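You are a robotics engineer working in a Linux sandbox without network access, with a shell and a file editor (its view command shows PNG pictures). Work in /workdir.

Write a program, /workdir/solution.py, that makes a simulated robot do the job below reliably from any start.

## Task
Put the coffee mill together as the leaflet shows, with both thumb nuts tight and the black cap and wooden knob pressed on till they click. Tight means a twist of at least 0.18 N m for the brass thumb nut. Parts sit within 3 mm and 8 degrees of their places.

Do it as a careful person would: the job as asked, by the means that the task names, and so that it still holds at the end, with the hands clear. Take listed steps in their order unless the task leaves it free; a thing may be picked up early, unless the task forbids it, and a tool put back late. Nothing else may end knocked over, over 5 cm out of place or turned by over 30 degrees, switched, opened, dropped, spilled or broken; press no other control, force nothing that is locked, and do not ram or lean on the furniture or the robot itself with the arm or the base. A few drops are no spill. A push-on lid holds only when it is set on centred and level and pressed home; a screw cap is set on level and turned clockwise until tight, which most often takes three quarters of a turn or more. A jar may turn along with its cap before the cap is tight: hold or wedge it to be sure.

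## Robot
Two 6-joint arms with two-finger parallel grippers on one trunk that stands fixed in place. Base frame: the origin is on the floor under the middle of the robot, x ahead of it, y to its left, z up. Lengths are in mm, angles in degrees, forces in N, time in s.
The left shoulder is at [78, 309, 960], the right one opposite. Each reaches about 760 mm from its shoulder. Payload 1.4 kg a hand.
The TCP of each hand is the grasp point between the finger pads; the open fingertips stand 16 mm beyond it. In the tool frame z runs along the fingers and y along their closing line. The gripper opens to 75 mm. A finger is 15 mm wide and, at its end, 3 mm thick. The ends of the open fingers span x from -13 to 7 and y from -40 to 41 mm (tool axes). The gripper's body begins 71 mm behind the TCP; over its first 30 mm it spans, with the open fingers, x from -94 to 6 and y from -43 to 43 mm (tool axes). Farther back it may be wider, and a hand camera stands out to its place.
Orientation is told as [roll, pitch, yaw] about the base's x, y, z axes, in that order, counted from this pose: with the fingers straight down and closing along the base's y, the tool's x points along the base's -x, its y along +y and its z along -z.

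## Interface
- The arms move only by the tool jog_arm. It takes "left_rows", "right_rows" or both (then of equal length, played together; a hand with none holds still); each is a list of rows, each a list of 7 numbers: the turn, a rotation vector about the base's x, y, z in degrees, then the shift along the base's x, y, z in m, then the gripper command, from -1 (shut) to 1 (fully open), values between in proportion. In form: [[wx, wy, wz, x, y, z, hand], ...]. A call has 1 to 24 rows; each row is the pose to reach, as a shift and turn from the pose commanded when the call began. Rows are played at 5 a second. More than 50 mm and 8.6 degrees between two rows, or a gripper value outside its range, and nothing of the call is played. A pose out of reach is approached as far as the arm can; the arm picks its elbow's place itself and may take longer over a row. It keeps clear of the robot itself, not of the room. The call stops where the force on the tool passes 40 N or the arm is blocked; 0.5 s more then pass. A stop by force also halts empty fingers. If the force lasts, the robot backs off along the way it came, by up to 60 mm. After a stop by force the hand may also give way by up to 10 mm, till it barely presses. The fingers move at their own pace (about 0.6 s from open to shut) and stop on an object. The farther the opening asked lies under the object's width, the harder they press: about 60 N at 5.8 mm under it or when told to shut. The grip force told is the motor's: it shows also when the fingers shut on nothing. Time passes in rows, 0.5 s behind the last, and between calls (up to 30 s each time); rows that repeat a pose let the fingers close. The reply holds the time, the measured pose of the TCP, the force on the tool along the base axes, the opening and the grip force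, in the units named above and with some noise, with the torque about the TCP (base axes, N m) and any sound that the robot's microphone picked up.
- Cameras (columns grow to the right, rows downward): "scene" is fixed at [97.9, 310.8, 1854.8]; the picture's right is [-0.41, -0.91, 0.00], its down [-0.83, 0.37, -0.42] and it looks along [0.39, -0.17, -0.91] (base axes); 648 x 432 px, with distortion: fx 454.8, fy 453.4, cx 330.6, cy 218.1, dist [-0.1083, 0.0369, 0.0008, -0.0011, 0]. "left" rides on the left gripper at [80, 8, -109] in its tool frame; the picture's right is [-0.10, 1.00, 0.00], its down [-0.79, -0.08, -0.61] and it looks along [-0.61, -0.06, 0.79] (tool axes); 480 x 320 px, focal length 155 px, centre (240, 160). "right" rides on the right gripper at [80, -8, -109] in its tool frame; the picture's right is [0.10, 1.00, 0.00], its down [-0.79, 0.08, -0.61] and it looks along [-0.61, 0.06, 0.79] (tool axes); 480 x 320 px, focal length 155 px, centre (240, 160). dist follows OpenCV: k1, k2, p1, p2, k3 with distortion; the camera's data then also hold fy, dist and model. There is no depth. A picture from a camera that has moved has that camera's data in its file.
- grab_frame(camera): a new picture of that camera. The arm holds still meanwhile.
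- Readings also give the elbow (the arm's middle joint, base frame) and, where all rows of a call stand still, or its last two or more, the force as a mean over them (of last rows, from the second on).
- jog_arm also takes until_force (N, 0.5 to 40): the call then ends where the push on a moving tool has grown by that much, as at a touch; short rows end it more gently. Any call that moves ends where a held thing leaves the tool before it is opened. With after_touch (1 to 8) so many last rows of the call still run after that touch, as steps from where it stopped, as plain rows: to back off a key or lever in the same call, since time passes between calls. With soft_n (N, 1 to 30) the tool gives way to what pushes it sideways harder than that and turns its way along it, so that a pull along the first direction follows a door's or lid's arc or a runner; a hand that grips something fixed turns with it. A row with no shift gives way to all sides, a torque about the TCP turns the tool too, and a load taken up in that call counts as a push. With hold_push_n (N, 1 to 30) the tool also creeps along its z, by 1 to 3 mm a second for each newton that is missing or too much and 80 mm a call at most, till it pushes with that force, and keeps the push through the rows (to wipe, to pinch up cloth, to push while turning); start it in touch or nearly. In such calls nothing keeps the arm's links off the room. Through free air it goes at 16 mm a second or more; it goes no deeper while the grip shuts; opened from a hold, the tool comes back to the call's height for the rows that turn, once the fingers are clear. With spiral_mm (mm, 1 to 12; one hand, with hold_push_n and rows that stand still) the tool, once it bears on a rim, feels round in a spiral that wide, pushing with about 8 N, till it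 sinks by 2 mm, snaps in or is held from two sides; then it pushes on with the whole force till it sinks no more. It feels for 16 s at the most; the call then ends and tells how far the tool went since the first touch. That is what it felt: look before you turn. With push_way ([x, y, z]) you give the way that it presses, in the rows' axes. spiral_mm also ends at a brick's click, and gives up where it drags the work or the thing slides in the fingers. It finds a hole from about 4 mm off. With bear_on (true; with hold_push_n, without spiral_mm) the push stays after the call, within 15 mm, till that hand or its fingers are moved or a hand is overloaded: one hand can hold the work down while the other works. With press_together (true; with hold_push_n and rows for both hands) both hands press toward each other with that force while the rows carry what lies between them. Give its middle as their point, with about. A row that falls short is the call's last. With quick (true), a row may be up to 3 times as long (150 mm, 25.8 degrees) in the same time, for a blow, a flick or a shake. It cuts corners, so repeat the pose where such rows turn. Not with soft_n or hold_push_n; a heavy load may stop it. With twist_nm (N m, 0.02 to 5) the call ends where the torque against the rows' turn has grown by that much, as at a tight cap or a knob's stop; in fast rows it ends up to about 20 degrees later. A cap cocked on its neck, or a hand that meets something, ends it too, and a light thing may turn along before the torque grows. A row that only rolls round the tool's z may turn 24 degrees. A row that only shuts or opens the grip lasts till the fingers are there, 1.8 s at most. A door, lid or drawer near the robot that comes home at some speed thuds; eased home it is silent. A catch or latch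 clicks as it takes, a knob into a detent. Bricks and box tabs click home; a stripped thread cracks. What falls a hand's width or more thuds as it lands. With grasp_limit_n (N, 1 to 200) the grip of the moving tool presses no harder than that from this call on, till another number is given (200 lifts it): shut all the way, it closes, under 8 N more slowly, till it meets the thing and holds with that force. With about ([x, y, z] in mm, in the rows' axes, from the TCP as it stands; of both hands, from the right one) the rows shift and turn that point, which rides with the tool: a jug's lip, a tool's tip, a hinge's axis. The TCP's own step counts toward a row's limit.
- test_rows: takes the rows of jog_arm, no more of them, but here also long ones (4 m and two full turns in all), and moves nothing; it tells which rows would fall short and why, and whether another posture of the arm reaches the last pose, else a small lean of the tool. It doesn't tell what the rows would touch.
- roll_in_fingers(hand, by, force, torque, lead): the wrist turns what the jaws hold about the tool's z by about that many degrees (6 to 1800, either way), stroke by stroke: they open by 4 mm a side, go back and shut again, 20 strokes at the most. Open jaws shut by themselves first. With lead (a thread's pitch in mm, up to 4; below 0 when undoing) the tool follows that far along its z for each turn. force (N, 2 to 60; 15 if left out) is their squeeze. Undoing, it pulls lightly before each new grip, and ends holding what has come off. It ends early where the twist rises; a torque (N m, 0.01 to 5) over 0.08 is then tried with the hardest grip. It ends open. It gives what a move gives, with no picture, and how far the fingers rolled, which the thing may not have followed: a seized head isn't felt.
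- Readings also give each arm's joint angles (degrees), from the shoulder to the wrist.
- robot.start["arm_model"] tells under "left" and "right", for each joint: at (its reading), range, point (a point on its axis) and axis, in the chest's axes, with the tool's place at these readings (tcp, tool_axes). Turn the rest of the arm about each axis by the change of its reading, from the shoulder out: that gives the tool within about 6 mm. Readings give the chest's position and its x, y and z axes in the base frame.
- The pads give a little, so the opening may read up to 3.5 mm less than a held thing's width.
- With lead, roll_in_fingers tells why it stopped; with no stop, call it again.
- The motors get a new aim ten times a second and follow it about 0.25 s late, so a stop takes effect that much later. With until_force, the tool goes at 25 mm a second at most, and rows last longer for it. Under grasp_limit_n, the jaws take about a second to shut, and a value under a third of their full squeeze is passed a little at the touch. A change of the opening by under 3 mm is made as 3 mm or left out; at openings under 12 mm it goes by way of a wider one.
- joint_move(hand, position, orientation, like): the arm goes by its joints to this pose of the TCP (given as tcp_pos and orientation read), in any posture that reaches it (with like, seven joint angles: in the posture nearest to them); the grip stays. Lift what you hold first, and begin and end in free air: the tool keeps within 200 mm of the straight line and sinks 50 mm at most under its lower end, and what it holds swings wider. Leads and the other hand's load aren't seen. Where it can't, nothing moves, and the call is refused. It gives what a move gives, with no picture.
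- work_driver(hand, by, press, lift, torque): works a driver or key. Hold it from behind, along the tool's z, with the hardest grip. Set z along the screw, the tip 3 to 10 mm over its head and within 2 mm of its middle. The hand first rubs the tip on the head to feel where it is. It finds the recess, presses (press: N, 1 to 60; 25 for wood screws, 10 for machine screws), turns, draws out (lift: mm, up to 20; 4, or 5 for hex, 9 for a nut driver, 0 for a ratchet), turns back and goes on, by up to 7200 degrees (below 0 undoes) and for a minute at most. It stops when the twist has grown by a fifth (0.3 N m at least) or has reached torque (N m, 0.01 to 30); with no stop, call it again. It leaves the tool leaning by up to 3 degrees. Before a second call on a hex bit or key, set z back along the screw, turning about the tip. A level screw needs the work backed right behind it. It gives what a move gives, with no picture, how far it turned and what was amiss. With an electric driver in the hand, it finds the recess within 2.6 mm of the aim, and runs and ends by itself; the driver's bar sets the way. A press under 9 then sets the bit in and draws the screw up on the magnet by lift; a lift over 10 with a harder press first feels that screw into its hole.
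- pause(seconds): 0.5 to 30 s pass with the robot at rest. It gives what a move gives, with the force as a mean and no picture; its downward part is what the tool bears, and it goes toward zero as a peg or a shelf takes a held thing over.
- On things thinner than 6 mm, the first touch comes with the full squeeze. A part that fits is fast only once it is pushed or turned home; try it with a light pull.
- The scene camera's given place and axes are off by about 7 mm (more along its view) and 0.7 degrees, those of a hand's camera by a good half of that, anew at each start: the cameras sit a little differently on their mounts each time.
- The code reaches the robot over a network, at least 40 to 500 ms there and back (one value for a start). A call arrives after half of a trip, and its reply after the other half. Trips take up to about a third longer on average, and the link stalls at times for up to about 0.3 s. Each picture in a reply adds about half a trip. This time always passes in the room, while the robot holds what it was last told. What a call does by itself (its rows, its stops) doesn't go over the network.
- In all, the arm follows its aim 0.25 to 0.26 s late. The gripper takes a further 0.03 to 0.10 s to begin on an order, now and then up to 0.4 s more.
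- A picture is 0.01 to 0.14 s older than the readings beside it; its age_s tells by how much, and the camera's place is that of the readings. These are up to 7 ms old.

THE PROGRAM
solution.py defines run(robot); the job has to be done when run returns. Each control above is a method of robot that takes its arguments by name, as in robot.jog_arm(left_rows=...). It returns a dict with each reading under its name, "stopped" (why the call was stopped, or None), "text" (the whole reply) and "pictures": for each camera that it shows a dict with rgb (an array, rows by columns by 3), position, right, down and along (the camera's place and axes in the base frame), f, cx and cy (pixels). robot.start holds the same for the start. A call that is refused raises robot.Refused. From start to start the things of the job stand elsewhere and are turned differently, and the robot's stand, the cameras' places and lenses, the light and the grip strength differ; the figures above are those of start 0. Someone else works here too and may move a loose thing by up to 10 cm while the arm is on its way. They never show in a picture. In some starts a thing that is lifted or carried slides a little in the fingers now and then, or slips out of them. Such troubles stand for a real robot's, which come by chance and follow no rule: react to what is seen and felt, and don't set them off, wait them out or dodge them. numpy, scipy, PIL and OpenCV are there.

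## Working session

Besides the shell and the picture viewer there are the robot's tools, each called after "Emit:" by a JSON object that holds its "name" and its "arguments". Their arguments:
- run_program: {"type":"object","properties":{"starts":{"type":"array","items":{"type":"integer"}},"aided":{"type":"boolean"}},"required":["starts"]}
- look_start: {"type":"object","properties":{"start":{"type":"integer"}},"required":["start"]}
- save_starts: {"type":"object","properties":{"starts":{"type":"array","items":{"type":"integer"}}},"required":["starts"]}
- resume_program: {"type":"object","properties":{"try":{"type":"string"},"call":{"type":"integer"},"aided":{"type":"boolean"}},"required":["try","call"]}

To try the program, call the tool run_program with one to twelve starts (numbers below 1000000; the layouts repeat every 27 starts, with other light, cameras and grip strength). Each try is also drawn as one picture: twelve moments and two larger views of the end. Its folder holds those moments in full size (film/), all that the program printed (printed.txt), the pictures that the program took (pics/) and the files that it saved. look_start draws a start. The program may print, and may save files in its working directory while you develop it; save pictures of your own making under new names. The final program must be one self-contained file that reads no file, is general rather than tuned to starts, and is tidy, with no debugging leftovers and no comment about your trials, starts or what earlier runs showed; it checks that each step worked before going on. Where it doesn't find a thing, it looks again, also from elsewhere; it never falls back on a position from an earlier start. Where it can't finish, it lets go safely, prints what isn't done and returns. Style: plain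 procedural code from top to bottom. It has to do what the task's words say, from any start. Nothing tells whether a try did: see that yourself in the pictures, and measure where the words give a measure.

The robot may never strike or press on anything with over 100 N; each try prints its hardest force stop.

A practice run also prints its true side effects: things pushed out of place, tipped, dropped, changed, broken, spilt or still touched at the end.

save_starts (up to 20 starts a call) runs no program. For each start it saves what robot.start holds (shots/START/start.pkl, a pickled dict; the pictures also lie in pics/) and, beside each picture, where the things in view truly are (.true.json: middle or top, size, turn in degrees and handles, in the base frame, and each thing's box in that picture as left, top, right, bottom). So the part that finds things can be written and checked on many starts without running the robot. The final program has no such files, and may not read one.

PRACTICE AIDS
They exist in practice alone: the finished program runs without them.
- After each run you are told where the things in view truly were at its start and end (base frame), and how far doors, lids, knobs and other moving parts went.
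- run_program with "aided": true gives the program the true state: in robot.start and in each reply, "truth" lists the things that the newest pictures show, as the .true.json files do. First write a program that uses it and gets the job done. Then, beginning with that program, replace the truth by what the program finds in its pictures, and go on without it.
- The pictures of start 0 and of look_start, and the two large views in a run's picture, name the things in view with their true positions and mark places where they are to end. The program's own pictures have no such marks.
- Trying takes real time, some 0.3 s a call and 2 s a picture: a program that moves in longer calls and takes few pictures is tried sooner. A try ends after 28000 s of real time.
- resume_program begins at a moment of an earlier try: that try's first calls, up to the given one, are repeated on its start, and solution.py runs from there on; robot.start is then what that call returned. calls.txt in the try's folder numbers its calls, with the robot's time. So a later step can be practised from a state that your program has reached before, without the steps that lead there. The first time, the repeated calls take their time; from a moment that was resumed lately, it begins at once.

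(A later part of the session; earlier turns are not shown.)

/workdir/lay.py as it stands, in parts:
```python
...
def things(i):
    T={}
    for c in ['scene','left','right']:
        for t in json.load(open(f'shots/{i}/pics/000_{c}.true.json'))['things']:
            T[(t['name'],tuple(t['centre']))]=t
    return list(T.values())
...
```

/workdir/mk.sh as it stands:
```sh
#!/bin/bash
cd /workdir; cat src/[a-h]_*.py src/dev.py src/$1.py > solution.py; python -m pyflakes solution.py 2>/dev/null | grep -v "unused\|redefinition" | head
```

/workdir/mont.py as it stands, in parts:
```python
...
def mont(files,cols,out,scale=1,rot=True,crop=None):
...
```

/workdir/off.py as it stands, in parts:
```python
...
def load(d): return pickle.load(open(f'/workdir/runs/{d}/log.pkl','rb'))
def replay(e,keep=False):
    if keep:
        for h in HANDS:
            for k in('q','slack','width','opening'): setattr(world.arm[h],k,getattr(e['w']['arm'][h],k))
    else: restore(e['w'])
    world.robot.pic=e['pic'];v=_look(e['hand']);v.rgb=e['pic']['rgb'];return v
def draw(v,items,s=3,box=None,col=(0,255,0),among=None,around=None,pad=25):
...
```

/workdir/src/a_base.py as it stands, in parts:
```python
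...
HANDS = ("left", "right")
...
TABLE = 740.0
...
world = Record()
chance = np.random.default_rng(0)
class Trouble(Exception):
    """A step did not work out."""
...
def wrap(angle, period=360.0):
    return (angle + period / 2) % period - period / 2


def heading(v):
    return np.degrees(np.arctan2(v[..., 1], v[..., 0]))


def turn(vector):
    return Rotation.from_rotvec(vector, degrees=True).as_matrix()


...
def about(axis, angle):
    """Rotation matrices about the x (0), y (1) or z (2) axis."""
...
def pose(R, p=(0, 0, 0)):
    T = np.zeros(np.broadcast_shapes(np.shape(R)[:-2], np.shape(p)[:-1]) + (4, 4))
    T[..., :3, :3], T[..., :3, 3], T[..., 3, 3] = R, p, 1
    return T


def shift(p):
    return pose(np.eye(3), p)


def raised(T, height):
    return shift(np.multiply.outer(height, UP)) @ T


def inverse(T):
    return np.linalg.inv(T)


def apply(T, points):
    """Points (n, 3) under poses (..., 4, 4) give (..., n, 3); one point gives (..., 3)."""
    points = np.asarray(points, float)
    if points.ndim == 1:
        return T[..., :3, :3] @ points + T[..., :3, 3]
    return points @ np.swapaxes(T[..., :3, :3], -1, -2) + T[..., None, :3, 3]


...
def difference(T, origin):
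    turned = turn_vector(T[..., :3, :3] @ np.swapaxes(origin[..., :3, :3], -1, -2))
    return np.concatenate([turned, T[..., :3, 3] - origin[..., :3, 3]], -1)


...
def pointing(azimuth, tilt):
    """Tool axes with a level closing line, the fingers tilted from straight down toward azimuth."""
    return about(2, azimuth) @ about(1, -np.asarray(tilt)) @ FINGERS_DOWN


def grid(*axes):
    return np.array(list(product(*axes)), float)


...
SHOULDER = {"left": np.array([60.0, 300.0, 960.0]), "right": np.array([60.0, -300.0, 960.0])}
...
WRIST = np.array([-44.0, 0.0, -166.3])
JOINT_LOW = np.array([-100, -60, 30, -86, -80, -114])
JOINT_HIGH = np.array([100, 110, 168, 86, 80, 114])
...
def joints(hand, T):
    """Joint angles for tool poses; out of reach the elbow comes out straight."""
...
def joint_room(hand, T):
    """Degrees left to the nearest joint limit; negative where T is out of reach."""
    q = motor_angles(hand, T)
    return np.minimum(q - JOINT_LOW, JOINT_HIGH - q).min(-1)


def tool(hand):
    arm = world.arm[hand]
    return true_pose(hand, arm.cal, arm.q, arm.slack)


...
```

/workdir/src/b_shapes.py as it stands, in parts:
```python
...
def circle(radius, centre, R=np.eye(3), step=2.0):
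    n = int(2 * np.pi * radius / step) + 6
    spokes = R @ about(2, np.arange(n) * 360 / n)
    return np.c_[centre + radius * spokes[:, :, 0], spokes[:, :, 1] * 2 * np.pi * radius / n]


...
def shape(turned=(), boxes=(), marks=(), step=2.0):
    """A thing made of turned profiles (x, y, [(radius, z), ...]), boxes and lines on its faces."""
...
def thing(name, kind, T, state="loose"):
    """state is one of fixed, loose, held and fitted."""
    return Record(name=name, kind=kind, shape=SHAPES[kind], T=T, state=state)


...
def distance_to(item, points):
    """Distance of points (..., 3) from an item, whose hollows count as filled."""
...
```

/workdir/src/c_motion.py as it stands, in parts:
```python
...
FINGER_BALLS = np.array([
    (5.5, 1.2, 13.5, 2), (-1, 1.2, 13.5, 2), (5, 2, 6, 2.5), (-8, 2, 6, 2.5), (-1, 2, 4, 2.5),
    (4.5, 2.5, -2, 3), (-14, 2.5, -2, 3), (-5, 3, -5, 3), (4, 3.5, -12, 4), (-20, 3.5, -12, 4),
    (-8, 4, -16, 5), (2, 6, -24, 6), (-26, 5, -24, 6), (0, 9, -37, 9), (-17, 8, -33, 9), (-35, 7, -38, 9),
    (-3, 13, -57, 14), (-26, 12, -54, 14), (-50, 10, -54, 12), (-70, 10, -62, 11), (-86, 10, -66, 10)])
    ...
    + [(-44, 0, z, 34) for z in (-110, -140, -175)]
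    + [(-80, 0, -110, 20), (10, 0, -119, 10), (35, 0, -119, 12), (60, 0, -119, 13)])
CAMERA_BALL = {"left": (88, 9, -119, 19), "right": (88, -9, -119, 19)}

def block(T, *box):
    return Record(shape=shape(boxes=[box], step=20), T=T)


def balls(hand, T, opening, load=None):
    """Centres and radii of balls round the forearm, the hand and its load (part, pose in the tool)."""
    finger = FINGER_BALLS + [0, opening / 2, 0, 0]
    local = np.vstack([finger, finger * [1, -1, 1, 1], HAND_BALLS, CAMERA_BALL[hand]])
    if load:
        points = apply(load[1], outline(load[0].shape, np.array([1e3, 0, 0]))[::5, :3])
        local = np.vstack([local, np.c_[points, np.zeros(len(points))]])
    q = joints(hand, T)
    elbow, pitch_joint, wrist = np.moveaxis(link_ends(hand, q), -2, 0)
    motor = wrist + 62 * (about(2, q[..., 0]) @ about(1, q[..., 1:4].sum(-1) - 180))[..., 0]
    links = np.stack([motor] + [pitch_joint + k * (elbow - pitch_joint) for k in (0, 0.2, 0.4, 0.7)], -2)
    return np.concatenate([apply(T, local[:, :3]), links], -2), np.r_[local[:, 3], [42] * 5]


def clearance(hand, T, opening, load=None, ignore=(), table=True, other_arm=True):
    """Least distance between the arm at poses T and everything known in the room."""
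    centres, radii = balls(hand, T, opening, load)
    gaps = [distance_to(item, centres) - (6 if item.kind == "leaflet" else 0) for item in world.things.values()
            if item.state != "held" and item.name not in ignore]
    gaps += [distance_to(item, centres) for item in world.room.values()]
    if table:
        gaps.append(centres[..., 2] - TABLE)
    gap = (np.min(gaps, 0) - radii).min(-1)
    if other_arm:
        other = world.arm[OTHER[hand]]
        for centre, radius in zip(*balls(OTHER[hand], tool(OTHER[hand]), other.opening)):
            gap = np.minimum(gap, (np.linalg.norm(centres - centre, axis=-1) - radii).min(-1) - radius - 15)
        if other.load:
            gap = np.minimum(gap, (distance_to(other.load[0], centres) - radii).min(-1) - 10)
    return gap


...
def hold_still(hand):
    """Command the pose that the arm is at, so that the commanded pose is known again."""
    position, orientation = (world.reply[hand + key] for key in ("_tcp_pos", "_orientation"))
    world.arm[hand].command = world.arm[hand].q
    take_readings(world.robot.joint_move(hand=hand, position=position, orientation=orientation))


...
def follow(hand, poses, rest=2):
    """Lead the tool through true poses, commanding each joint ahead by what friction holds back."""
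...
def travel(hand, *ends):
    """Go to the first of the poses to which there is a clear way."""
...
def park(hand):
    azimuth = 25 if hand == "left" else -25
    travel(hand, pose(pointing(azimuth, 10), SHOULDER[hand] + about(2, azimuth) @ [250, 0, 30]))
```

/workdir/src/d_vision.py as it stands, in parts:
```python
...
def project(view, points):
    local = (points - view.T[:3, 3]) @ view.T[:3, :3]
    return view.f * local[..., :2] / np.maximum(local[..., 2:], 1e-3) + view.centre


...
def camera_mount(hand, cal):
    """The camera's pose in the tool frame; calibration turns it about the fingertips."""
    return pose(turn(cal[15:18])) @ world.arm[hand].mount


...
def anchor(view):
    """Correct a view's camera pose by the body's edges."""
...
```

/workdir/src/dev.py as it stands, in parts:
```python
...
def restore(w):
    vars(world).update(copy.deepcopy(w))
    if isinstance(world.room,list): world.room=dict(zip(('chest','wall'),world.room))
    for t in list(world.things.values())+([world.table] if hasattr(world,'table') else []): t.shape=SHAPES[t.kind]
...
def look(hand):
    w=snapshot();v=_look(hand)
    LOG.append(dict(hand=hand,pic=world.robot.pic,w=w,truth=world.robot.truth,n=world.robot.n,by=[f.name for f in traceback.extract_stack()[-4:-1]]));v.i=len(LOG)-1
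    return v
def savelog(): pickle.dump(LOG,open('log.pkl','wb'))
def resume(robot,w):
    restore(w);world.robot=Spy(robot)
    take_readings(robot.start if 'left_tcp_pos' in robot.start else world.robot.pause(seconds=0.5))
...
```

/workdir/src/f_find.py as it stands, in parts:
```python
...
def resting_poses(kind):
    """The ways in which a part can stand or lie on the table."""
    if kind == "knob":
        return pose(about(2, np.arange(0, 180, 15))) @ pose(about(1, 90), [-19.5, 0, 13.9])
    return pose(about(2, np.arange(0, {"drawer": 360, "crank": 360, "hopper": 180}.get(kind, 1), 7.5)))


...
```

```bash
cd /workdir && cat > src/g_plan.py <<'E'
# ---------------------------------------------------------------- choosing grasps

AZIMUTHS, TILTS = np.arange(0, 360, 10), (-30, -15, 0, 10, 20, 28, 35, 42, 48, 55, 65)
OFF_SPOKES = AZIMUTHS[np.abs(wrap(AZIMUTHS, 180)) <= 60]

# For each kind: the width gripped, the pads' place (ahead, to the side, up) and the azimuths of the fingers.
GRIPS = {
    "drawer": [(54.8, (-26, 0, 30), [0]), (54.8, (10, 0, 30), [180]),
               (10.4, (0, 41.4, 42), [90]), (10.4, (0, -41.4, 42), [270])],
    "ring": [(49.8, (0, 0, 18), AZIMUTHS)],
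    "spindle": [(11.4, (0, 0, 62), AZIMUTHS), (8.6, (0, 0, 102), AZIMUTHS)],
    "hopper": [(3.2, (0, side, 46), OFF_SPOKES) for side in (38.3, -38.3)],
    "nut": [(29.4, (0, 0, 16), AZIMUTHS)],
    "bush": [(26.4, (0, 0, 19), AZIMUTHS)],
    "lid": [(29.6, (0, 0, 23), AZIMUTHS)],
    "dial": [(23.8, (0, 0, 21), AZIMUTHS)],
    "crank": [(25.6, (0, 0, 18.5), AZIMUTHS)],
    "cap": [(25.6, (0, 0, 15.5), AZIMUTHS)],
    "knob": [(27.8, (0, 0, 22), AZIMUTHS)],
}
SYMMETRY = {"drawer": 360, "crank": 360, "hopper": 180}


def grasps(kind):
    """Tool poses in the part's frame; grasps of one family are alike but for the part's symmetry."""
    rows = np.array([(width, *pad, azimuth, tilt) for width, pad, azimuths in GRIPS[kind] for azimuth in azimuths
                     for tilt in (range(-120, 121, 10) if kind == "knob" else TILTS)])
    width, pad, azimuth, tilt = rows[:, 0], rows[:, 1:4], rows[:, 4], rows[:, 5]
    family = np.unique(np.c_[pad, azimuth % SYMMETRY.get(kind, 10), tilt], axis=0, return_inverse=True)[1].ravel()
    return Record(T=pose(about(2, azimuth)) @ pose(pointing(0, tilt), pad) @ shift(-PAD), width=width, family=family)


def opening_for(width):
    return min(width + 16, 75)


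def ease(hand, paths, opening, ignore=()):
    """How well the arm can pass along each of the paths (n, k, 4, 4): up to 1, and below 0 where it cannot."""
    merit = np.minimum(1, (joint_room(hand, paths).min(1) - 2) / 14)
    for T in np.moveaxis(paths, 1, 0):
        able = merit > 0
        if able.any():
            gap = clearance(hand, T[able], opening, ignore=ignore, other_arm=False)
            merit[able] = np.minimum(merit[able], (gap - 6) / 8)
    return merit * (1 - np.abs(joints(hand, paths[:, 0])[:, 3:] - [40, 0, 0]).sum(1) / 700)


def grasp_ease(part, options, stations):
    """Ease of each grasp for each hand, with the part at each of the stations (poses) in turn."""
    merit, paths = np.full((2, len(options.T)), -1.0), stations @ options.T[:, None]
    level = np.abs(paths[:, 0, 2, 1]) < 0.1
    for (k, hand), width in product(enumerate(HANDS), set(options.width)):
        chosen = level & (options.width == width)
        if part.kind in ("spindle", "crank"):
            centres, radii = balls(hand, options.T, width)
            away = np.linalg.norm(centres - options.T[:, None, :3, 3], axis=2) > 55
            chosen &= ~(away & (distance_to(thing("", part.kind, np.eye(4)), centres) < radii + 1))[:, :-5].any(1)
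        merit[k, chosen] = ease(hand, paths[chosen], opening_for(width), [part.name])
    return merit


def lifting(T):
    return raised(T, np.array([0, 25, 55]))


def free_spots(part, count):
    """Poses on the table, well away from everything, at which a part can be put down."""
    poses = resting_poses(part.kind) if part.kind != "knob" else pose(about(2, AZIMUTHS)) @ resting_poses("knob")[0]
    places = chance.uniform([-225, -520, 0], [60, 520, 0], (1500, 3))
    spots = world.table.T @ shift(places) @ poses[chance.integers(len(poses), size=len(places))]
    points = apply(spots, part.shape.edges[::8, :3])
    others = [t for t in world.things.values() if t is not part] + list(world.room.values()) + [world.drawer_lane]
    gap = np.min([distance_to(item, points).min(1) for item in others], 0)
    gap = np.minimum(gap, 2 * (apply(inverse(world.table.T), points)[..., 0].min(1) + 245))
    return spots[np.argsort(-np.minimum(gap, 30), kind="stable")[:count]]


def plan(part, stations):
    """The first move of the easiest way to bring a part to the stations, by way of the table if need be.

    Gives the hand, the grasp's width, the tool's pose in the part's frame, the part's next pose
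    and whether that is the first station. Without stations any free spot will do.
    """
    options = grasps(part.kind)
    members = options.family == np.arange(options.family.max() + 1)[:, None]

    def node(poses):
        merit = np.where(members, grasp_ease(part, options, poses)[:, None], -1)
        return Record(T=poses[0], merit=merit.max(2).ravel(), grasp=merit.argmax(2).ravel(), worth=1.0)

    def best_next(here, nodes):
        worth = np.array([np.minimum(np.minimum(here.merit, n.merit) + (here.merit + n.merit) / 1e3, 9) for n in nodes])
        worth = np.where(worth > 0, worth * [[n.worth] for n in nodes], 0)
        k, choice = np.unravel_index(worth.argmax(), worth.shape)
        return worth.max(), nodes[k], choice

    start, goals = node(lifting(part.T)), [] if stations is None else [node(stations)]
    spots = []
    if not goals or best_next(start, goals)[0] < min(start.merit.max(), goals[0].merit.max(), 0.6) / 2:
        spots = [node(lifting(T)) for T in free_spots(part, 40)]
        for spot in spots:
            spot.worth = 0.3 * best_next(spot, goals)[0] if goals else 300 / (300 + np.linalg.norm(spot.T - part.T))
        for spot in spots:
            spot.worth = max(spot.worth, 0.3 * best_next(spot, spots)[0])
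    worth, end, choice = best_next(start, goals + spots)
    if worth <= 0:
        raise Trouble(f"the {part.name} cannot be reached")
    grasp = options.T[start.grasp[choice]]
    return Record(hand=HANDS[choice // len(members)], width=options.width[start.grasp[choice]], grasp=grasp,
                  goal=end.T @ options.T[end.grasp[choice]] @ inverse(grasp), direct=any(end is g for g in goals), worth=worth, a=start.merit.max(), b=goals and goals[0].merit.max())


E
python - <<'E'
s=open('/workdir/src/c_motion.py').read()
s=s.replace('''CAMERA_BALL =''','''PAD = np.array([1.5, 0.0, 6.0])
CAMERA_BALL =''')
s=s.replace('''    finger = FINGER_BALLS + [0, opening / 2, 0, 0]
''','''    finger = FINGER_BALLS + [0, opening / 2, 0, 0]
    finger[:, 3] -= np.clip(7 + finger[:, 2] / 5, 0, 9)  # The fingertips may come closer to things than the rest.
''')
s=s.replace("ignore=(), table=True, other_arm=True","ignore=(), other_arm=True").replace('''    if table:
        gaps.append(centres[..., 2] - TABLE)
    gap = (np.min(gaps, 0)''','''    gap = (np.min(gaps + [centres[..., 2] - TABLE], 0)''')
open('/workdir/src/c_motion.py','w').write(s)
E
cat > t2.py <<'E'
exec(open('off.py').read())
SE=[('drawer',(-30,0,9),0,None),('ring',(0,0,59.5),0,(11,30)),('spindle',(0,0,59),0,(0,30)),('hopper',(0,0,77),90,(0,60,125)),('left nut',(0,74,81),0,(18,35)),('right nut',(0,-74,81),0,(18,35)),('bush',(0,0,101.7),0,(14,50,100)),('lid',(0,0,118),0,(0,40,85)),('dial',(0,0,140),0,(0,60)),('crank',(0,0,158),-90,(0,45)),('cap',(0,0,174),0,(0,30)),('knob',(0,-95,163),0,(0,40))]
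for i in sys.argv[1:]:
    restore(pickle.load(open(f'v/w_{i}.pkl','rb')));B=world.things['body'].T
    world.drawer_lane=block(B,-165,-50,-42,42,0,60)
    out=[];t=time.process_time()
    try:
      for p in world.things.values():
        if p.state=='loose' and distance_to(world.drawer_lane,apply(p.T,p.shape.edges[:,:3])).min()<0:
            m=plan(p,None);p.T=m.goal;out.append('clr:'+p.name)
    except Trouble as e: out.append('CLRFAIL '+p.name)
    for n,xyz,yaw,hs in SE:
        p=world.things[n];G=B@pose(about(2,yaw),xyz)
        st=raised(G,np.array(hs)) if hs else G@shift(np.array([[0,0,0],[-35,0,0],[-66,0,0],[-66,0,40]]))
        for k in range(4):
            try: m=plan(p,st)
            except Trouble:
                o=grasps(p.kind);out.append('FAIL %s %.2f %.2f'%(n,grasp_ease(p,o,lifting(p.T)).max(),grasp_ease(p,o,st).max()));break
            p.T=m.goal
            if not m.direct or m.worth<0.3: out.append('%s%s(%.2f %.2f %.2f)'%('' if m.direct else 'hop:',n,m.worth,m.a,m.b))
            if m.direct: break
        p.T=G if hs else G@shift([30,0,0]);p.state='fitted'
    print(i,B[:2,3].round(),round(time.process_time()-t),' '.join(out),flush=True)
E
python t2.py {0..12} > v/o1 & python t2.py {13..24} > v/o2; wait; cat v/o1 v/o2
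```

```text
0 [572. 113.] 4 clr:dial drawer(0.26 0.98 0.26) hop:crank(0.27 0.98 0.99) hop:knob(0.20 0.82 0.99)
1 [490.  -5.] 5 clr:dial drawer(0.25 0.92 0.25) FAIL ring -0.06 0.61 hop:crank(0.25 0.99 0.99)
2 [502.  21.] 1 drawer(0.25 1.00 0.25) FAIL ring -0.03 0.61 FAIL knob -0.34 0.99
3 [425. 138.] 4 clr:crank FAIL drawer -0.09 -0.04
4 [543. 135.] 6 clr:hopper hop:drawer(0.01 0.93 0.04) drawer(0.04 0.97 0.04) hop:crank(0.25 0.99 0.99)
5 [512.  16.] 7 clr:spindle hop:drawer(0.07 0.99 0.25) drawer(0.25 0.98 0.25) FAIL bush -0.00 0.72
6 [544.  32.] 1 FAIL drawer -0.90 -0.06 FAIL ring -0.00 -0.04 FAIL spindle -0.01 0.98 FAIL hopper -0.00 -0.17 FAIL left nut -0.01 -0.02 FAIL right nut -0.00 -0.01 FAIL bush -0.02 -0.02 FAIL lid -0.05 -0.03 FAIL dial -0.01 0.98 FAIL crank -0.04 0.99 FAIL cap -0.01 0.99 FAIL knob -0.03 0.99
7 [565. 173.] 3 hop:drawer(0.07 0.97 0.26) drawer(0.26 0.95 0.26) hop:crank(0.25 0.99 0.98)
8 [596.   5.] 3 drawer(0.26 0.99 0.26) hop:crank(0.24 0.99 0.97)
9 [548.  24.] 4 clr:crank hop:drawer(0.07 0.96 0.26) drawer(0.26 0.96 0.26) FAIL right nut -0.00 0.97
10 [505.  32.] 4 clr:hopper hop:drawer(0.06 0.93 0.25) drawer(0.25 0.95 0.25)
11 [544.  88.] 5 clr:left nut drawer(0.26 0.99 0.26) hop:crank(0.25 0.98 0.99)
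12 [508.  -9.] 3 clr:bush drawer(0.25 0.92 0.25)
13 [513. 117.] 5 clr:crank hop:drawer(0.07 0.98 0.26) drawer(0.26 0.98 0.26) FAIL ring -0.03 0.62 hop:left nut(0.28 0.99 0.95) FAIL bush -0.07 0.72
14 [504. 102.] 4 clr:hopper hop:drawer(0.07 0.97 0.25) drawer(0.26 0.98 0.25)
15 [504. 207.] 5 clr:crank clr:ring hop:drawer(0.07 0.97 0.26) drawer(0.26 0.96 0.26)
16 [518. 100.] 4 clr:crank hop:drawer(0.08 0.98 0.26) drawer(0.26 0.98 0.26)
17 [545. 141.] 3 clr:ring hop:drawer(0.07 0.95 0.26) drawer(0.26 0.98 0.26) hop:knob(0.19 0.74 0.97)
18 [562. 190.] 2 clr:cap FAIL drawer 0.96 -0.01
19 [528. 215.] 4 clr:crank hop:drawer(0.01 0.94 0.26) hop:drawer(0.07 0.97 0.26) drawer(0.26 0.95 0.26)
20 [578. 122.] 4 clr:lid hop:drawer(0.02 0.56 0.26) drawer(0.26 0.96 0.26) hop:left nut(0.29 1.00 0.95)
21 [563. 123.] 3 clr:crank hop:drawer(0.07 0.97 0.26) drawer(0.26 0.96 0.26)
22 [509.  91.] 3 clr:hopper drawer(0.26 0.91 0.26)
23 [578. -11.] 4 clr:bush drawer(0.26 0.97 0.26) FAIL ring -0.45 0.63 hop:crank(0.24 0.97 0.99)
24 [540. 201.] 5 clr:ring hop:drawer(0.02 0.97 0.26) hop:drawer(0.06 0.97 0.26) drawer(0.23 0.96 0.26) hop:crank(0.11 0.38 0.99)
```

```bash
cd /workdir && cat > t3.py <<'E'
exec(open('off.py').read())
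w=pickle.load(open('v/w_6.pkl','rb'));w['room'].pop('unknown',0);pickle.dump(w,open('v/w_6.pkl','wb'))
for i in range(25):
    restore(pickle.load(open(f'v/w_{i}.pkl','rb')));B=world.things['body'].T
    for p in world.things.values():
        l=apply(inverse(B)@p.T,p.shape.middle)
        if p.state=='loose' and l[0]>30 and abs(l[1])<170:
            print(i,p.name,'body',B[:2,3].round(),round(heading(B[:3,0])),'local',l.round(),'yaw',round(heading((inverse(B)@p.T)[:3,2 if p.kind=='knob' else 0])),'r',[round(np.linalg.norm((p.T[:3,3]-SHOULDER[h])[:2])) for h in HANDS],'wall',(inverse(B)@world.table.T)[0,3].round()+145,'leaf',(inverse(B)@world.things['leaflet'].T)[:2,3].round())
for tilt in (0,10,20,30,40,50):
    out=[]
    for daz in (0,30,60,90):
        r=np.arange(300,720,2.)
        T=pose(pointing(daz,tilt),SHOULDER['left']*[1,1,0]+np.c_[r,0*r,0*r+758])@shift(-PAD)
        ok=joint_room('left',T)>0;q=joints('left',T)
        out.append((r[ok].max() if ok.any() else 0,r[q[:,2]>14].max()))
    print(tilt,np.array(out).ravel())
print(pickle.load(open('shots/0/start.pkl','rb'))['arm_model']['left'])
E
python t3.py
```

```text
0 spindle body [572. 113.] -1 local [102. -29.  66.] yaw 2 r [652, 723] wall 150.0 leaf [ 34. 357.]
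1 ring body [490.  -5.] -4 local [86. 75.  8.] yaw 0 r [572, 636] wall 150.0 leaf [ 35. 346.]
2 ring body [502.  21.] -1 local [ 85. -11.   8.] yaw 0 r [601, 610] wall 149.0 leaf [ 28. 373.]
2 knob body [502.  21.] -1 local [ 107. -115.   14.] yaw 95 r [688, 579] wall 149.0 leaf [ 28. 373.]
3 drawer body [425. 138.] -1 local [ 95. -74.  20.] yaw -79 r [524, 578] wall 146.0 leaf [ -1. 360.]
5 crank body [512.  16.] -2 local [  92. -160.   15.] yaw -91 r [673, 576] wall 150.0 leaf [ 15. 354.]
5 bush body [512.  16.] -2 local [91. 15.  9.] yaw 0 r [608, 635] wall 150.0 leaf [ 15. 354.]
6 spindle body [544.  32.] -3 local [109.  27.  65.] yaw 1 r [644, 691] wall 150.0 leaf [  9. 360.]
9 spindle body [548.  24.] 1 local [115.  45.  65.] yaw 1 r [644, 708] wall 151.0 leaf [ 40. 351.]
9 right nut body [548.  24.] 1 local [102. -12.   8.] yaw 0 r [656, 669] wall 151.0 leaf [ 40. 351.]
13 ring body [513. 117.] 7 local [110. -72.   8.] yaw -4 r [620, 674] wall 149.0 leaf [ 34. 345.]
13 bush body [513. 117.] 7 local [112.  18.   9.] yaw 0 r [582, 719] wall 149.0 leaf [ 34. 345.]
14 knob body [504. 102.] -3 local [  67. -141.   14.] yaw -134 r [613, 583] wall 150.0 leaf [ 13. 363.]
20 drawer body [578. 122.] 1 local [  66. -162.   21.] yaw -79 r [687, 640] wall 150.0 leaf [ 11. 345.]
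21 right nut body [563. 123.] -3 local [  99. -130.    9.] yaw 0 r [672, 661] wall 150.0 leaf [ 34. 345.]
23 ring body [578. -11.] -2 local [83. 82.  9.] yaw 0 r [647, 707] wall 150.0 leaf [ 17. 357.]
24 spindle body [540. 201.] 5 local [80.  6. 65.] yaw 0 r [565, 759] wall 150.0 leaf [ 35. 348.]
0 [482. 488. 488. 494. 502. 510. 524. 532.]
10 [524. 530. 524. 532. 524. 532. 526. 534.]
20 [568. 574. 562. 570. 546. 554. 524. 532.]
30 [612. 618. 600. 606. 566. 574. 520. 528.]
40 [652. 658. 634. 642. 584. 592. 512. 520.]
50 [688. 694. 666. 674. 600. 608. 500. 508.]
{'at': [-27.34, 5.98, 0.0, 94.72, 79.58, 90.4, -26.56], 'range': [[-148.0, 173.0], [-88.0, 118.0], [0.0, 0.0], [2.0, 175.0], [-88.0, 88.0], [2.0, 178.0], [-118.0, 118.0]], 'point': [[60.0, 300.0, -40.9], [77.8, 309.2, 0.0], [77.8, 309.2, 0.0], [102.2, 321.8, 262.6], [326.0, 437.5, 276.0], [360.7, 455.5, 201.8], [325.4, 437.5, 166.7]], 'axis': [[0.0, 0.0, -1.0], [-0.4592, 0.8883, 0.0], [0.0, 0.0, 0.0], [-0.4592, 0.8883, 0.0], [-0.4592, 0.8883, 0.0], [0.8883, 0.4592, -0.0049], [0.0075, -0.004, 1.0]], 'slides': [False, False, False, False, False, False, False], 'tcp': [280.4, 437.4, 36.1], 'tool_axes': [[-0.9999, -0.0136, 0.0075], [-0.0135, 0.9999, 0.0041], [-0.0075, 0.004, -1.0]]}
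```

```bash
cd /workdir && cat > t3.py <<'E'
exec(open('off.py').read())
JOINT_LOW[2]=22
for i,n,wd in ((1,'ring',50),(2,'ring',50),(2,'knob',28),(5,'bush',27),(9,'right nut',30),(13,'ring',50),(13,'bush',27),(23,'ring',50)):
    restore(pickle.load(open(f'v/w_{i}.pkl','rb')));B=world.things['body'].T
    p=world.things[n];c=apply(p.T,p.shape.middle);c[2]=TABLE+17
    g=grid(np.arange(-180,180,6),np.arange(-30,70,3),np.arange(-40,41,5))
    T=pose(pointing(g[:,0],g[:,1])@about(0,g[:,2]),c)@shift(-PAD)
    beta=np.degrees(np.arcsin(abs(T[:,2,1])))
    print(i,n)
    for h in HANDS:
        ok=joint_room(h,T)>1;gap=np.full(len(T),-99.);gap[ok]=clearance(h,T[ok],wd+10,ignore=[n,'spindle'],other_arm=False)
        out=[]
        for b in (1,10,20,40):
            k=np.argmax(np.where(beta<b,gap,-99));out.append('%5.1f %s'%(gap[k],g[k].astype(int)))
        print('   ',h,' | '.join(out))
E
python t3.py
```

```text
1 ring
    left  -2.3 [-6 24  0] |  -2.1 [-6 24 -5] |  -1.8 [-12  24 -15] |  -1.8 [-12  24 -15]
    right -12.7 [ 6 39  0] | -11.1 [ -6  36 -10] | -10.5 [-12  36 -15] |  -6.6 [-18  15 -30]
2 ring
    left  -6.9 [-6 27  0] |  -3.2 [ 0 24 10] |  -3.2 [ 0 24 10] |  -3.2 [ 0 24 10]
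    right -11.9 [ 0 33  0] |  -8.4 [ 6 27 -5] |  -2.9 [-12  21 -15] |  -2.9 [-12  21 -15]
2 knob
    left  -7.9 [-72  54   0] |  -5.1 [-96  54 -15] |  -5.1 [-96  54 -15] |  -5.1 [-96  54 -15]
    right   7.1 [54 51  0] |  13.4 [66 48 10] |  13.4 [66 48 10] |  13.4 [66 48 10]
5 bush
    left -12.4 [-36  30   0] |  -7.7 [-30  30  10] |  -3.5 [18 21 20] |  -3.5 [18 21 20]
    right -12.7 [78 48  0] | -11.1 [102  51  15] | -10.7 [ 42  51 -25] |  -6.9 [-24  15 -30]
9 right nut
    left -11.2 [-72  57   0] | -10.5 [-66  57   5] |  -8.2 [-108   54  -25] |  -8.2 [-108   54  -25]
    right -12.9 [48 45  0] |  -9.3 [ 36  48 -15] |  -7.7 [ 24  48 -30] |  -6.0 [ 18  45 -30]
13 ring
    left  -6.0 [24 42  0] |  -3.4 [30 39  5] |  -3.4 [30 39  5] |  -3.4 [30 39  5]
    right -10.4 [24 48  0] |  -4.7 [ 18  45 -10] |   2.3 [  0  39 -25] |   2.3 [  0  39 -25]
13 bush
    left  -1.8 [-42  39   0] |  -0.2 [-48  30 -10] |   0.0 [-54  24 -15] |   0.0 [-54  24 -15]
    right -26.0 [54 63  0] | -22.0 [  6  60 -20] | -19.1 [102  57  35] | -14.7 [-12  48 -40]
23 ring
    left -16.5 [ 6 45  0] | -13.0 [ 6 39  5] |  -7.4 [24 33 20] |  -7.4 [24 33 20]
    right -20.6 [18 57  0] | -20.6 [18 57  0] | -20.6 [18 57  0] | -20.6 [18 57  0]
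```

```bash
cd /workdir && cat > src/ex4.py <<'E'
def run(robot):
    resume(robot,pickle.load(open('/workdir/v/w_0.pkl','rb')))
    for h in HANDS: hold_still(h)
    B=world.things['body'].T
    try:
        travel('right',pose(pointing(0,30),[430,-120,900]))
        for az,p in ((-90,[300,-10,930]),(-70,[280,-20,960])):
            travel('left',pose(pointing(az,70),p));look('left')
        park('left')
        h='right'
        for tilt in (60,45,30):
            R=pointing(75,tilt)
            c=apply(B,[-15,-42,77+19+12])
            T=pose(R,c-R@CAMERA_BALL[h][:3]);print(joint_room(h,T),clearance(h,T,10),apply(inverse(B),T[:3,3]))
        h='left'
        for az,tilt,c in ((0,60,[300,430,740]),(0,85,[330,430,740])):
            R=pointing(az,tilt);T=pose(R,np.array(c)+[0,0,31]-R@CAMERA_BALL[h][:3]);print(joint_room(h,T),clearance(h,T,75),T[:3,3])
            travel(h,T)
            for dz in range(4,40,4):
                follow(h,[raised(T,-dz)],rest=3);t=tool(h)
                print(dz,apply(t,CAMERA_BALL[h][:3])[2]-TABLE,t[2,3]-TABLE,world.reply[h+'_wrist_force'])
                if t[2,3]<755: break
            follow(h,[raised(T,30)])
    finally:
        savelog()
E
./mk.sh ex4
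```

```text
(no output)
```

Emit:
{"name": "resume_program", "arguments": {"try": "010_start0", "call": 60, "aided": true}}

```text
start 0: the program ran to its end; ended at 221 s after 31 calls; force stops 0; side effects: none; picture: runs/016_start0/film.png
truly, at the start (base frame, mm): grounds drawer middle [523.0, -332.0, 761.0], turned -16.0 degrees; ring burr middle [524.0, 345.0, 749.0], turned 86.0 degrees; burr spindle middle [683.0, 69.0, 806.0], turned -53.0 degrees; bean hopper middle [420.0, -49.0, 763.0], turned -48.0 degrees; brass bush middle [432.0, 346.0, 749.0], turned 161.0 degrees; hopper lid middle [545.0, 497.0, 752.0], turned 77.0 degrees; grind dial middle [452.0, 112.0, 749.0], turned 45.0 degrees; mill crank middle [567.0, -209.0, 755.0], turned -157.0 degrees; brass thumb nut middle [659.0, -200.0, 749.0], turned 104.0 degrees; brass thumb nut middle [539.0, -133.0, 749.0], turned 80.0 degrees; black spindle cap middle [477.0, 217.0, 750.0], turned -174.0 degrees; wooden crank knob middle [426.0, -208.0, 754.0], turned 67.0 degrees; leaflet middle [679.0, 456.0, 888.0], turned -93.0 degrees
truly, at the end (base frame, mm): grounds drawer middle [523.0, -332.0, 761.0], turned -16.0 degrees; ring burr middle [524.0, 345.0, 749.0], turned 86.0 degrees; burr spindle middle [683.0, 69.0, 806.0], turned -53.0 degrees; bean hopper middle [420.0, -49.0, 763.0], turned -48.0 degrees; brass bush middle [432.0, 346.0, 749.0], turned 161.0 degrees; hopper lid middle [545.0, 497.0, 752.0], turned 77.0 degrees; grind dial middle [452.0, 112.0, 749.0], turned 45.0 degrees; mill crank middle [567.0, -209.0, 755.0], turned -157.0 degrees; brass thumb nut middle [659.0, -200.0, 749.0], turned 104.0 degrees; brass thumb nut middle [539.0,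 -133.0, 749.0], turned 80.0 degrees; black spindle cap middle [477.0, 217.0, 750.0], turned -174.0 degrees; wooden crank knob middle [426.0, -208.0, 754.0], turned 67.0 degrees; leaflet middle [679.0, 456.0, 888.0], turned -93.0 degrees
-16.092863436550918 12.0 [ 12.21 102.8  124.71]
-16.080192384564022 3.2079311140036015 [ 12.04 102.13  86.08]
-16.065317847279424 -12.072413359521693 [ 9.43 91.8  48.94]
21.16069982775386 12.0 [447.06 421.   787.71]
4 25.04889416754554 39.34569907877926 [-1.0, -1.1, 2.7]
8 22.454331403291235 37.46092769507777 [-1.6, -0.7, 2.7]
12 17.58642406797651 32.49540056526314 [-1.8, -1.0, 3.0]
16 13.416255302464378 28.43736153216139 [-1.2, -0.2, 2.5]
20 10.619128621286336 26.960986203056905 [-1.5, -0.7, 3.7]
24 5.480279935136082 21.367462005839116 [-1.0, -0.2, 2.0]
28 2.6036436715473883 19.107714119479965 [-1.2, 0.3, 3.0]
32 -1.3947103254081412 14.992861707613997 [0.7, 0.7, 2.4]
-15.37541762303701 12.0 [456.22 421.   848.29]
4 37.39197567823214 99.56378264595776 [0.9, -0.7, 2.3]
8 37.395765742843196 99.56558558704012 [-0.6, -1.1, 2.0]
12 36.20953059849046 98.64479567645856 [-1.1, -1.2, 3.3]
16 33.3770337390265 94.69084270720259 [0.7, -1.5, 3.1]
20 33.3770337390265 94.69084270720259 [0.9, -1.5, 3.1]
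24 31.73154954729455 92.30614281979638 [-1.0, -0.4, 2.3]
28 27.98682196041375 87.02345424522207 [-0.7, -1.5, 2.4]
32 27.98682196041375 87.02345424522207 [-0.7, -0.1, 2.5]
36 24.510072907664835 82.29749918179118 [-1.4, -0.6, 2.7]
```

```bash
cd /workdir && cat > t3.py <<'E'
exec(open('off.py').read())
L=load('016_start0');ims=[]
for e in L:
    v=replay(e);s=5
    m=draw(v,[],s)
    C,R=balls('right',tool('right'),75)
    for c,r in zip(C[42:],R[42:]):
        p=project(v,c);cv2.circle(m,tuple(int(x) for x in (p+.5)*s),int(abs(r)*155/((c-v.T[:3,3])@v.T[:3,2])*s),(0,255,0),1)
    c=project(v,apply(tool('right'),[10,0,-70])).astype(int);print(c)
    ims.append(m[max(c[1]-70,0)*s:(c[1]+70)*s,max(c[0]-75,0)*s:(c[0]+75)*s]);ims.append(draw(v,[],1))
mont(ims[::2]+ims[1::2],2,'v/a.png')
E
python t3.py
```

```text
[298 149]
[282 124]
```

View /workdir/v/a.png

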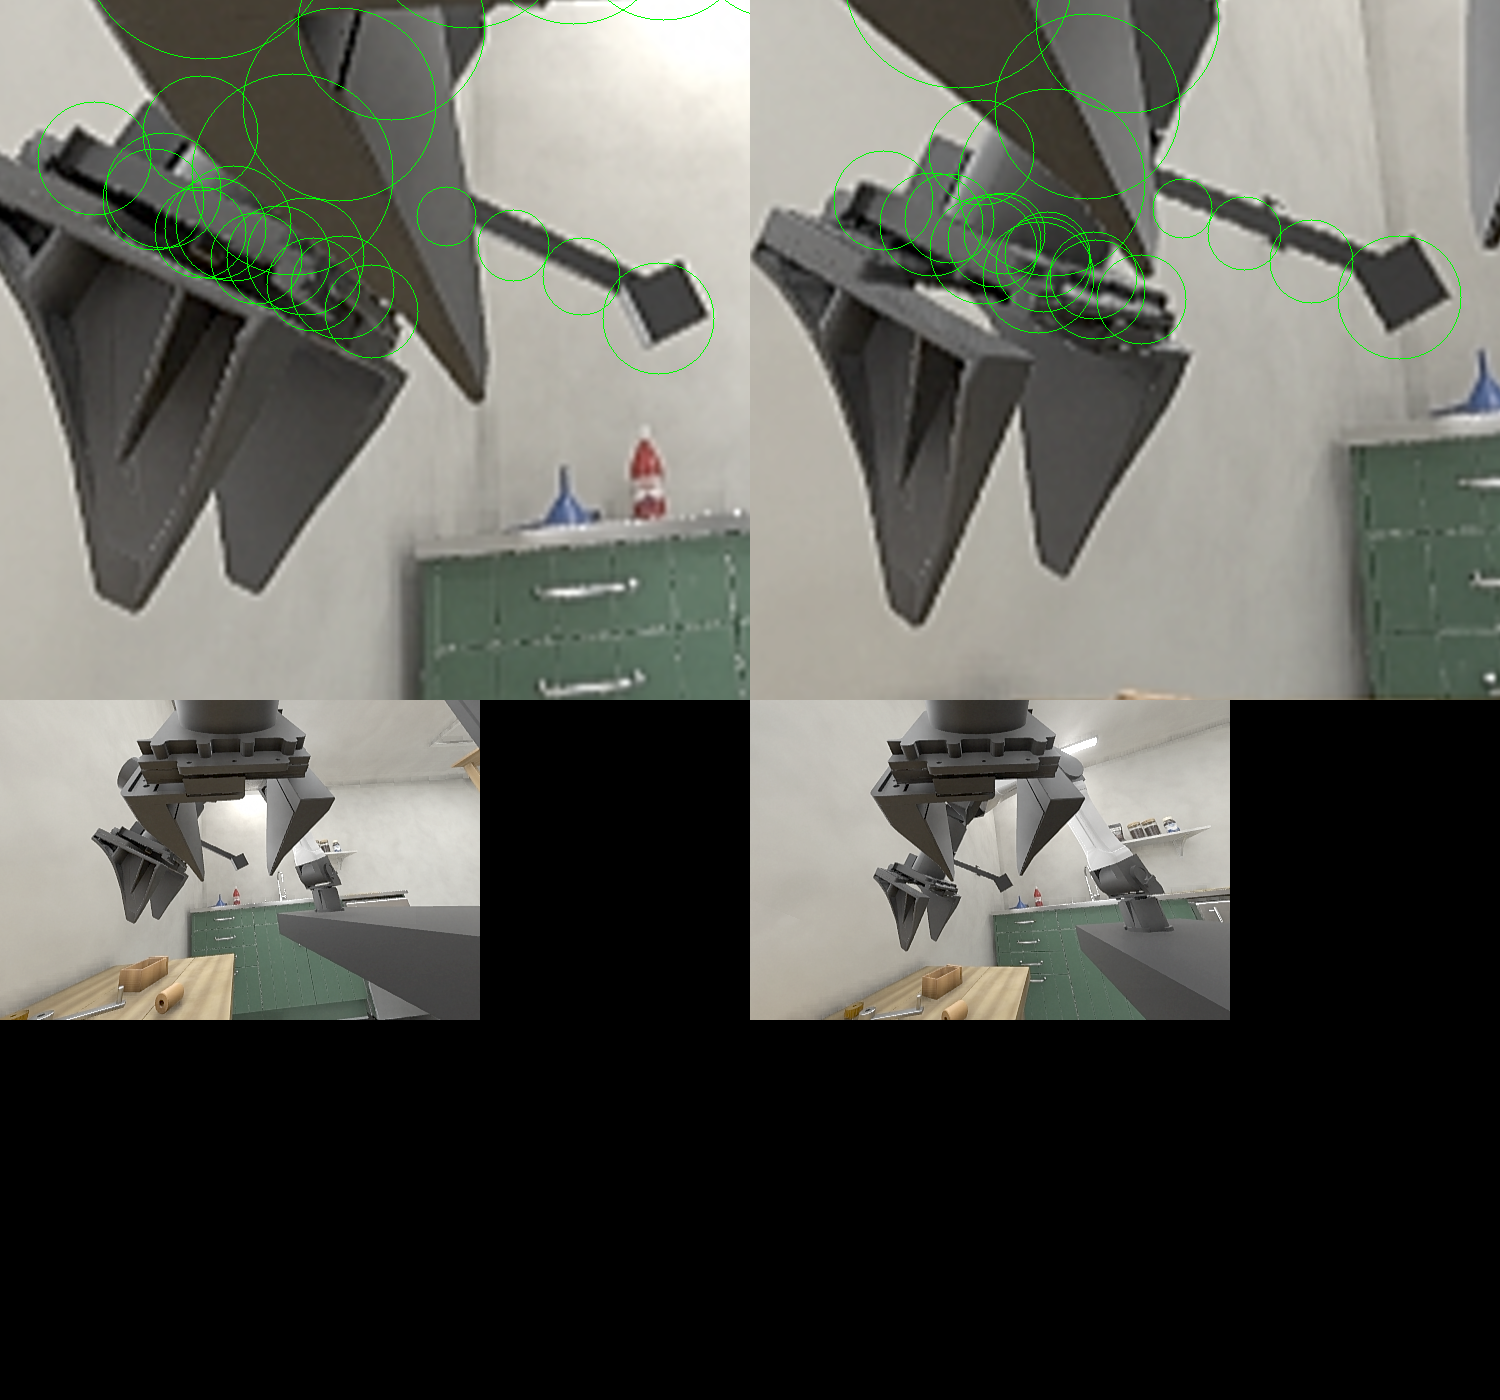

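```bash
cd /workdir && python - <<'E'
s=open('/workdir/src/c_motion.py').read()
s=s.replace("[(-80, 0, -110, 20), (10, 0, -119, 10), (35, 0, -119, 12), (60, 0, -119, 13)])","[(-80, 0, -110, 20), (10, 0, -128, 9), (35, 0, -126, 9), (60, 0, -124, 9)])")
s=s.replace('{"left": (88, 9, -119, 19), "right": (88, -9, -119, 19)}','{"left": (88, 9, -122, 14), "right": (88, -9, -122, 14)}')
open('/workdir/src/c_motion.py','w').write(s)
E
sed -i 's/JOINT_LOW = np.array(\[-100, -60, 30,/JOINT_LOW = np.array([-100, -60, 18,/' src/a_base.py
cat > t3.py <<'E'
exec(open('off.py').read())
for i,n,wd,side in [(i,'ring',w,s) for i in (1,2,13,23) for w,s in((50,0),(5,22.5),(5,-22.5))]+[(2,'knob',28,0),(5,'bush',27,0),(9,'right nut',30,0),(13,'bush',27,0)]:
    restore(pickle.load(open(f'v/w_{i}.pkl','rb')));B=world.things['body'].T
    p=world.things[n];c=apply(p.T,p.shape.middle);c[2]=TABLE+20
    g=grid(np.arange(-180,180,10),np.arange(-30,70,2),np.arange(-20,21,5))
    T=pose(pointing(g[:,0],g[:,1])@about(0,g[:,2]),c+about(2,g[:,0])[:,:,1]*side)@shift(-PAD)
    beta=np.degrees(np.arcsin(abs(T[:,2,1])))
    out=[]
    for h in HANDS:
        ok=joint_room(h,T)>2;gap=np.full(len(T),-99.);gap[ok]=clearance(h,T[ok],wd+12,ignore=[n,'spindle'],other_arm=False)
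        for b in (1,10,20):
            k=np.argmax(np.where(beta<b,gap,-99));C,R=balls(h,T[k],wd+12);out.append('%5.1f %s b%d'%(gap[k],g[k].astype(int),np.argmin(distance_to(world.things['body'],C)-R)))
    print(i,n,side,' | '.join(out))
E
python t3.py
```

```text
1 ring 0   1.4 [10 28  0] b61 |   2.6 [ 0 26 -5] b37 |   2.6 [ 0 26 -5] b37 |  -6.6 [10 40  0] b61 |  -5.5 [  0  40 -10] b60 |  -3.6 [-10  26 -20] b61
1 ring 22.5  -8.7 [20 22  0] b16 |   1.3 [  0  26 -10] b37 |   1.5 [-70  24 -15] b42 | -11.8 [20 40  0] b37 |  -8.7 [  0  38 -10] b37 |  -7.3 [-10  36 -15] b37
1 ring -22.5  -0.4 [ 0 26  0] b16 |   0.8 [ 0 26 10] b16 |   0.9 [10 24 15] b16 |  -5.2 [70 56  0] b44 |  -2.5 [70 44  5] b44 |   0.8 [-10  22 -20] b42
2 ring 0  -4.3 [ 0 28  0] b16 |   0.2 [ 0 24 10] b37 |   0.2 [ 0 24 10] b37 |  -8.3 [ 0 32  0] b16 |  -2.3 [  0  26 -10] b16 |  -0.6 [-10  22 -20] b37
2 ring 22.5  -0.4 [-50  38   0] b37 |   1.2 [-60  36  -5] b42 |   1.6 [-70  24 -15] b42 | -10.2 [ 0 34  0] b16 |  -4.9 [  0  28 -10] b16 |  -0.1 [-10  24 -20] b42
2 ring -22.5  -7.7 [ 0 32  0] b16 |  -1.9 [ 0 26 10] b37 |   1.1 [10 24 15] b16 |   0.2 [50 38  0] b16 |   2.0 [60 28 10] b16 |   2.0 [60 28 10] b16
13 ring 0  -6.2 [20 46  0] b61 |  -1.9 [30 38  5] b16 |  -1.9 [30 38  5] b16 |  -5.3 [20 46  0] b44 |  -1.8 [ 10  44 -10] b43 |   0.3 [ 10  42 -20] b16
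13 ring 22.5  -4.3 [10 30  0] b61 |   5.0 [-70  48 -15] b42 |   6.6 [-80  52 -20] b42 |  -4.1 [80 58  0] b17 |  -1.5 [100  58  15] b17 |  -1.5 [100  58  15] b17
13 ring -22.5  -3.4 [-30  30   0] b61 |   2.2 [30 38 10] b44 |   2.2 [30 38 10] b44 |   4.3 [50 56  0] b44 |   8.1 [70 54 10] b44 |   8.1 [70 54 10] b44
23 ring 0 -11.4 [10 44  0] b60 |  -4.1 [20 38 10] b37 |  -1.8 [30 36 20] b37 | -18.8 [20 58  0] b42 | -17.8 [ 10  54 -10] b42 | -17.8 [ 10  54 -10] b42
23 ring 22.5 -13.0 [-20  38   0] b37 | -10.8 [-40  38 -10] b37 |  -9.9 [-60  36 -20] b37 | -18.8 [20 58  0] b42 | -18.3 [20 56 -5] b59 | -18.3 [20 56 -5] b59
23 ring -22.5 -17.0 [-50  58   0] b37 | -14.8 [10 40 10] b16 | -10.0 [10 36 20] b37 | -18.8 [10 58  0] b42 | -17.8 [ 30  58 -15] b60 | -17.8 [ 30  58 -15] b60
2 knob 0  -7.4 [-70  52   0] b42 |  -5.4 [-90  60 -10] b42 |  -5.4 [-90  60 -10] b42 |   9.1 [60 54  0] b17 |  16.5 [70 50 10] b18 |  16.5 [70 50 10] b18
5 bush 0  -1.7 [-10  28   0] b37 |   0.9 [ 0 26 10] b61 |   0.9 [ 0 26 10] b61 | -10.2 [ 0 40  0] b16 |  -7.6 [-10  36 -10] b61 |  -4.1 [-20  26 -20] b37
9 right nut 0 -11.3 [-60  48   0] b37 |  -8.0 [-40  48  15] b37 |  -7.7 [-40  52  20] b42 | -11.7 [ 0 52  0] b42 |  -9.9 [ 30  44 -10] b16 |  -8.2 [ 20  44 -20] b60
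13 bush 0  -1.0 [-40  42   0] b37 |   0.2 [-50  36  -5] b37 |   0.2 [-50  36  -5] b37 | -21.3 [30 60  0] b44 | -19.5 [ 20  60 -10] b43 | -17.8 [ 10  58 -20] b43
```

```bash
cd /workdir && cat > t3.py <<'E'
exec(open('off.py').read())
L=load('014_start0');rows=[]
for e in L:
    v=replay(e);T0=v.T;anchor(v);anchor(v);arm=world.arm['left']
    M=inverse(camera_mount('left',arm.cal))
    d=difference(v.T@M,T0@M);R=about(2,-arm.q[0])
    rows.append(np.r_[(arm.command-arm.q),R@d[:3],R@d[3:],arm.q[0],arm.slack[0]])
rows=np.array(rows);rows[:,12]-=rows[0,12]
print(rows[:48][:,[0,4,10,12,13]])
E
python t3.py
```

```text
[[ 0.01  0.76  0.44  0.    1.  ]
 [ 0.02  0.12  0.7  -0.02  0.89]
 [ 0.12  0.12  0.74  0.    1.  ]
 [ 0.22  0.12  0.54  0.02  1.  ]
 [ 0.11  0.12  0.58  0.01  0.95]
 [ 0.04  0.1   0.64 -0.04  0.71]
 [ 0.    0.1   0.74 -0.12  0.28]
 [ 0.03  0.03  1.02 -0.27 -0.45]
 [ 0.03  0.1   0.87 -0.15  0.14]
 [ 0.05  0.1   0.71 -0.05  0.65]
 [ 0.05  0.1   0.7  -0.05  0.65]
 [ 0.06  0.1   0.72 -0.06  0.62]
 [ 0.06  0.1   0.73 -0.06  0.58]
 [ 0.05  0.1   0.79 -0.05  0.63]
 [ 0.04  0.1   0.6  -0.04  0.7 ]
 [ 0.04  0.11  0.57 -0.04  0.72]
 [ 0.03  0.11  0.72 -0.03  0.74]
 [ 0.03  0.13  0.65 -0.03  0.74]
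 [ 0.07  0.11  0.68 -0.07  0.55]
 [ 0.06  0.11  0.75 -0.06  0.6 ]
 [ 0.15  0.16  0.87 -0.15  0.17]
 [ 0.16  0.42  0.79 -0.16  0.12]
 [ 0.16  0.16  0.79 -0.16  0.12]
 [ 0.1  -0.    0.8  -0.1   0.38]
 [ 0.16 -0.26  1.07 -0.16  0.1 ]
 [ 0.06 -0.41  0.96 -0.06  0.58]
 [ 0.02 -0.16  0.85 -0.02  0.8 ]
 [ 0.03  0.06  0.75 -0.03  0.75]
 [ 0.02 -0.35  1.64 -0.05  0.64]
 [ 0.03 -0.01  1.27 -0.08  0.49]
 [ 0.04  0.    1.24 -0.13  0.28]
 [ 0.03  0.17  1.   -0.16  0.12]
 [ 0.11  0.31  0.86 -0.27 -0.45]
 [ 0.14  0.   -0.47 -0.41 -1.  ]
 [-0.03  0.01 -0.53 -0.38 -0.87]
 [-0.05 -0.02 -0.19 -0.33 -0.64]
 [ 0.    0.02 -0.43 -0.33 -0.64]
 [-0.01 -0.23 -0.28 -0.32 -0.59]
 [ 0.13 -0.08  0.63 -0.46 -1.  ]
 [-0.05 -0.19  1.54 -0.4  -0.74]
 [ 0.08 -0.02  0.49 -0.48 -1.  ]
 [ 0.1   0.11  1.21 -0.58 -1.  ]
 [-0.06 -0.13  1.57 -0.53 -0.72]
 [-0.01  0.16  0.94 -0.51 -0.66]
 [-0.06 -0.01  1.07 -0.45 -0.35]
 [-0.1   0.28 -0.   -0.35  0.14]
 [-0.05  0.09  0.41 -0.3   0.4 ]
 [ 0.01  0.01  0.51 -0.31  0.33]]
```

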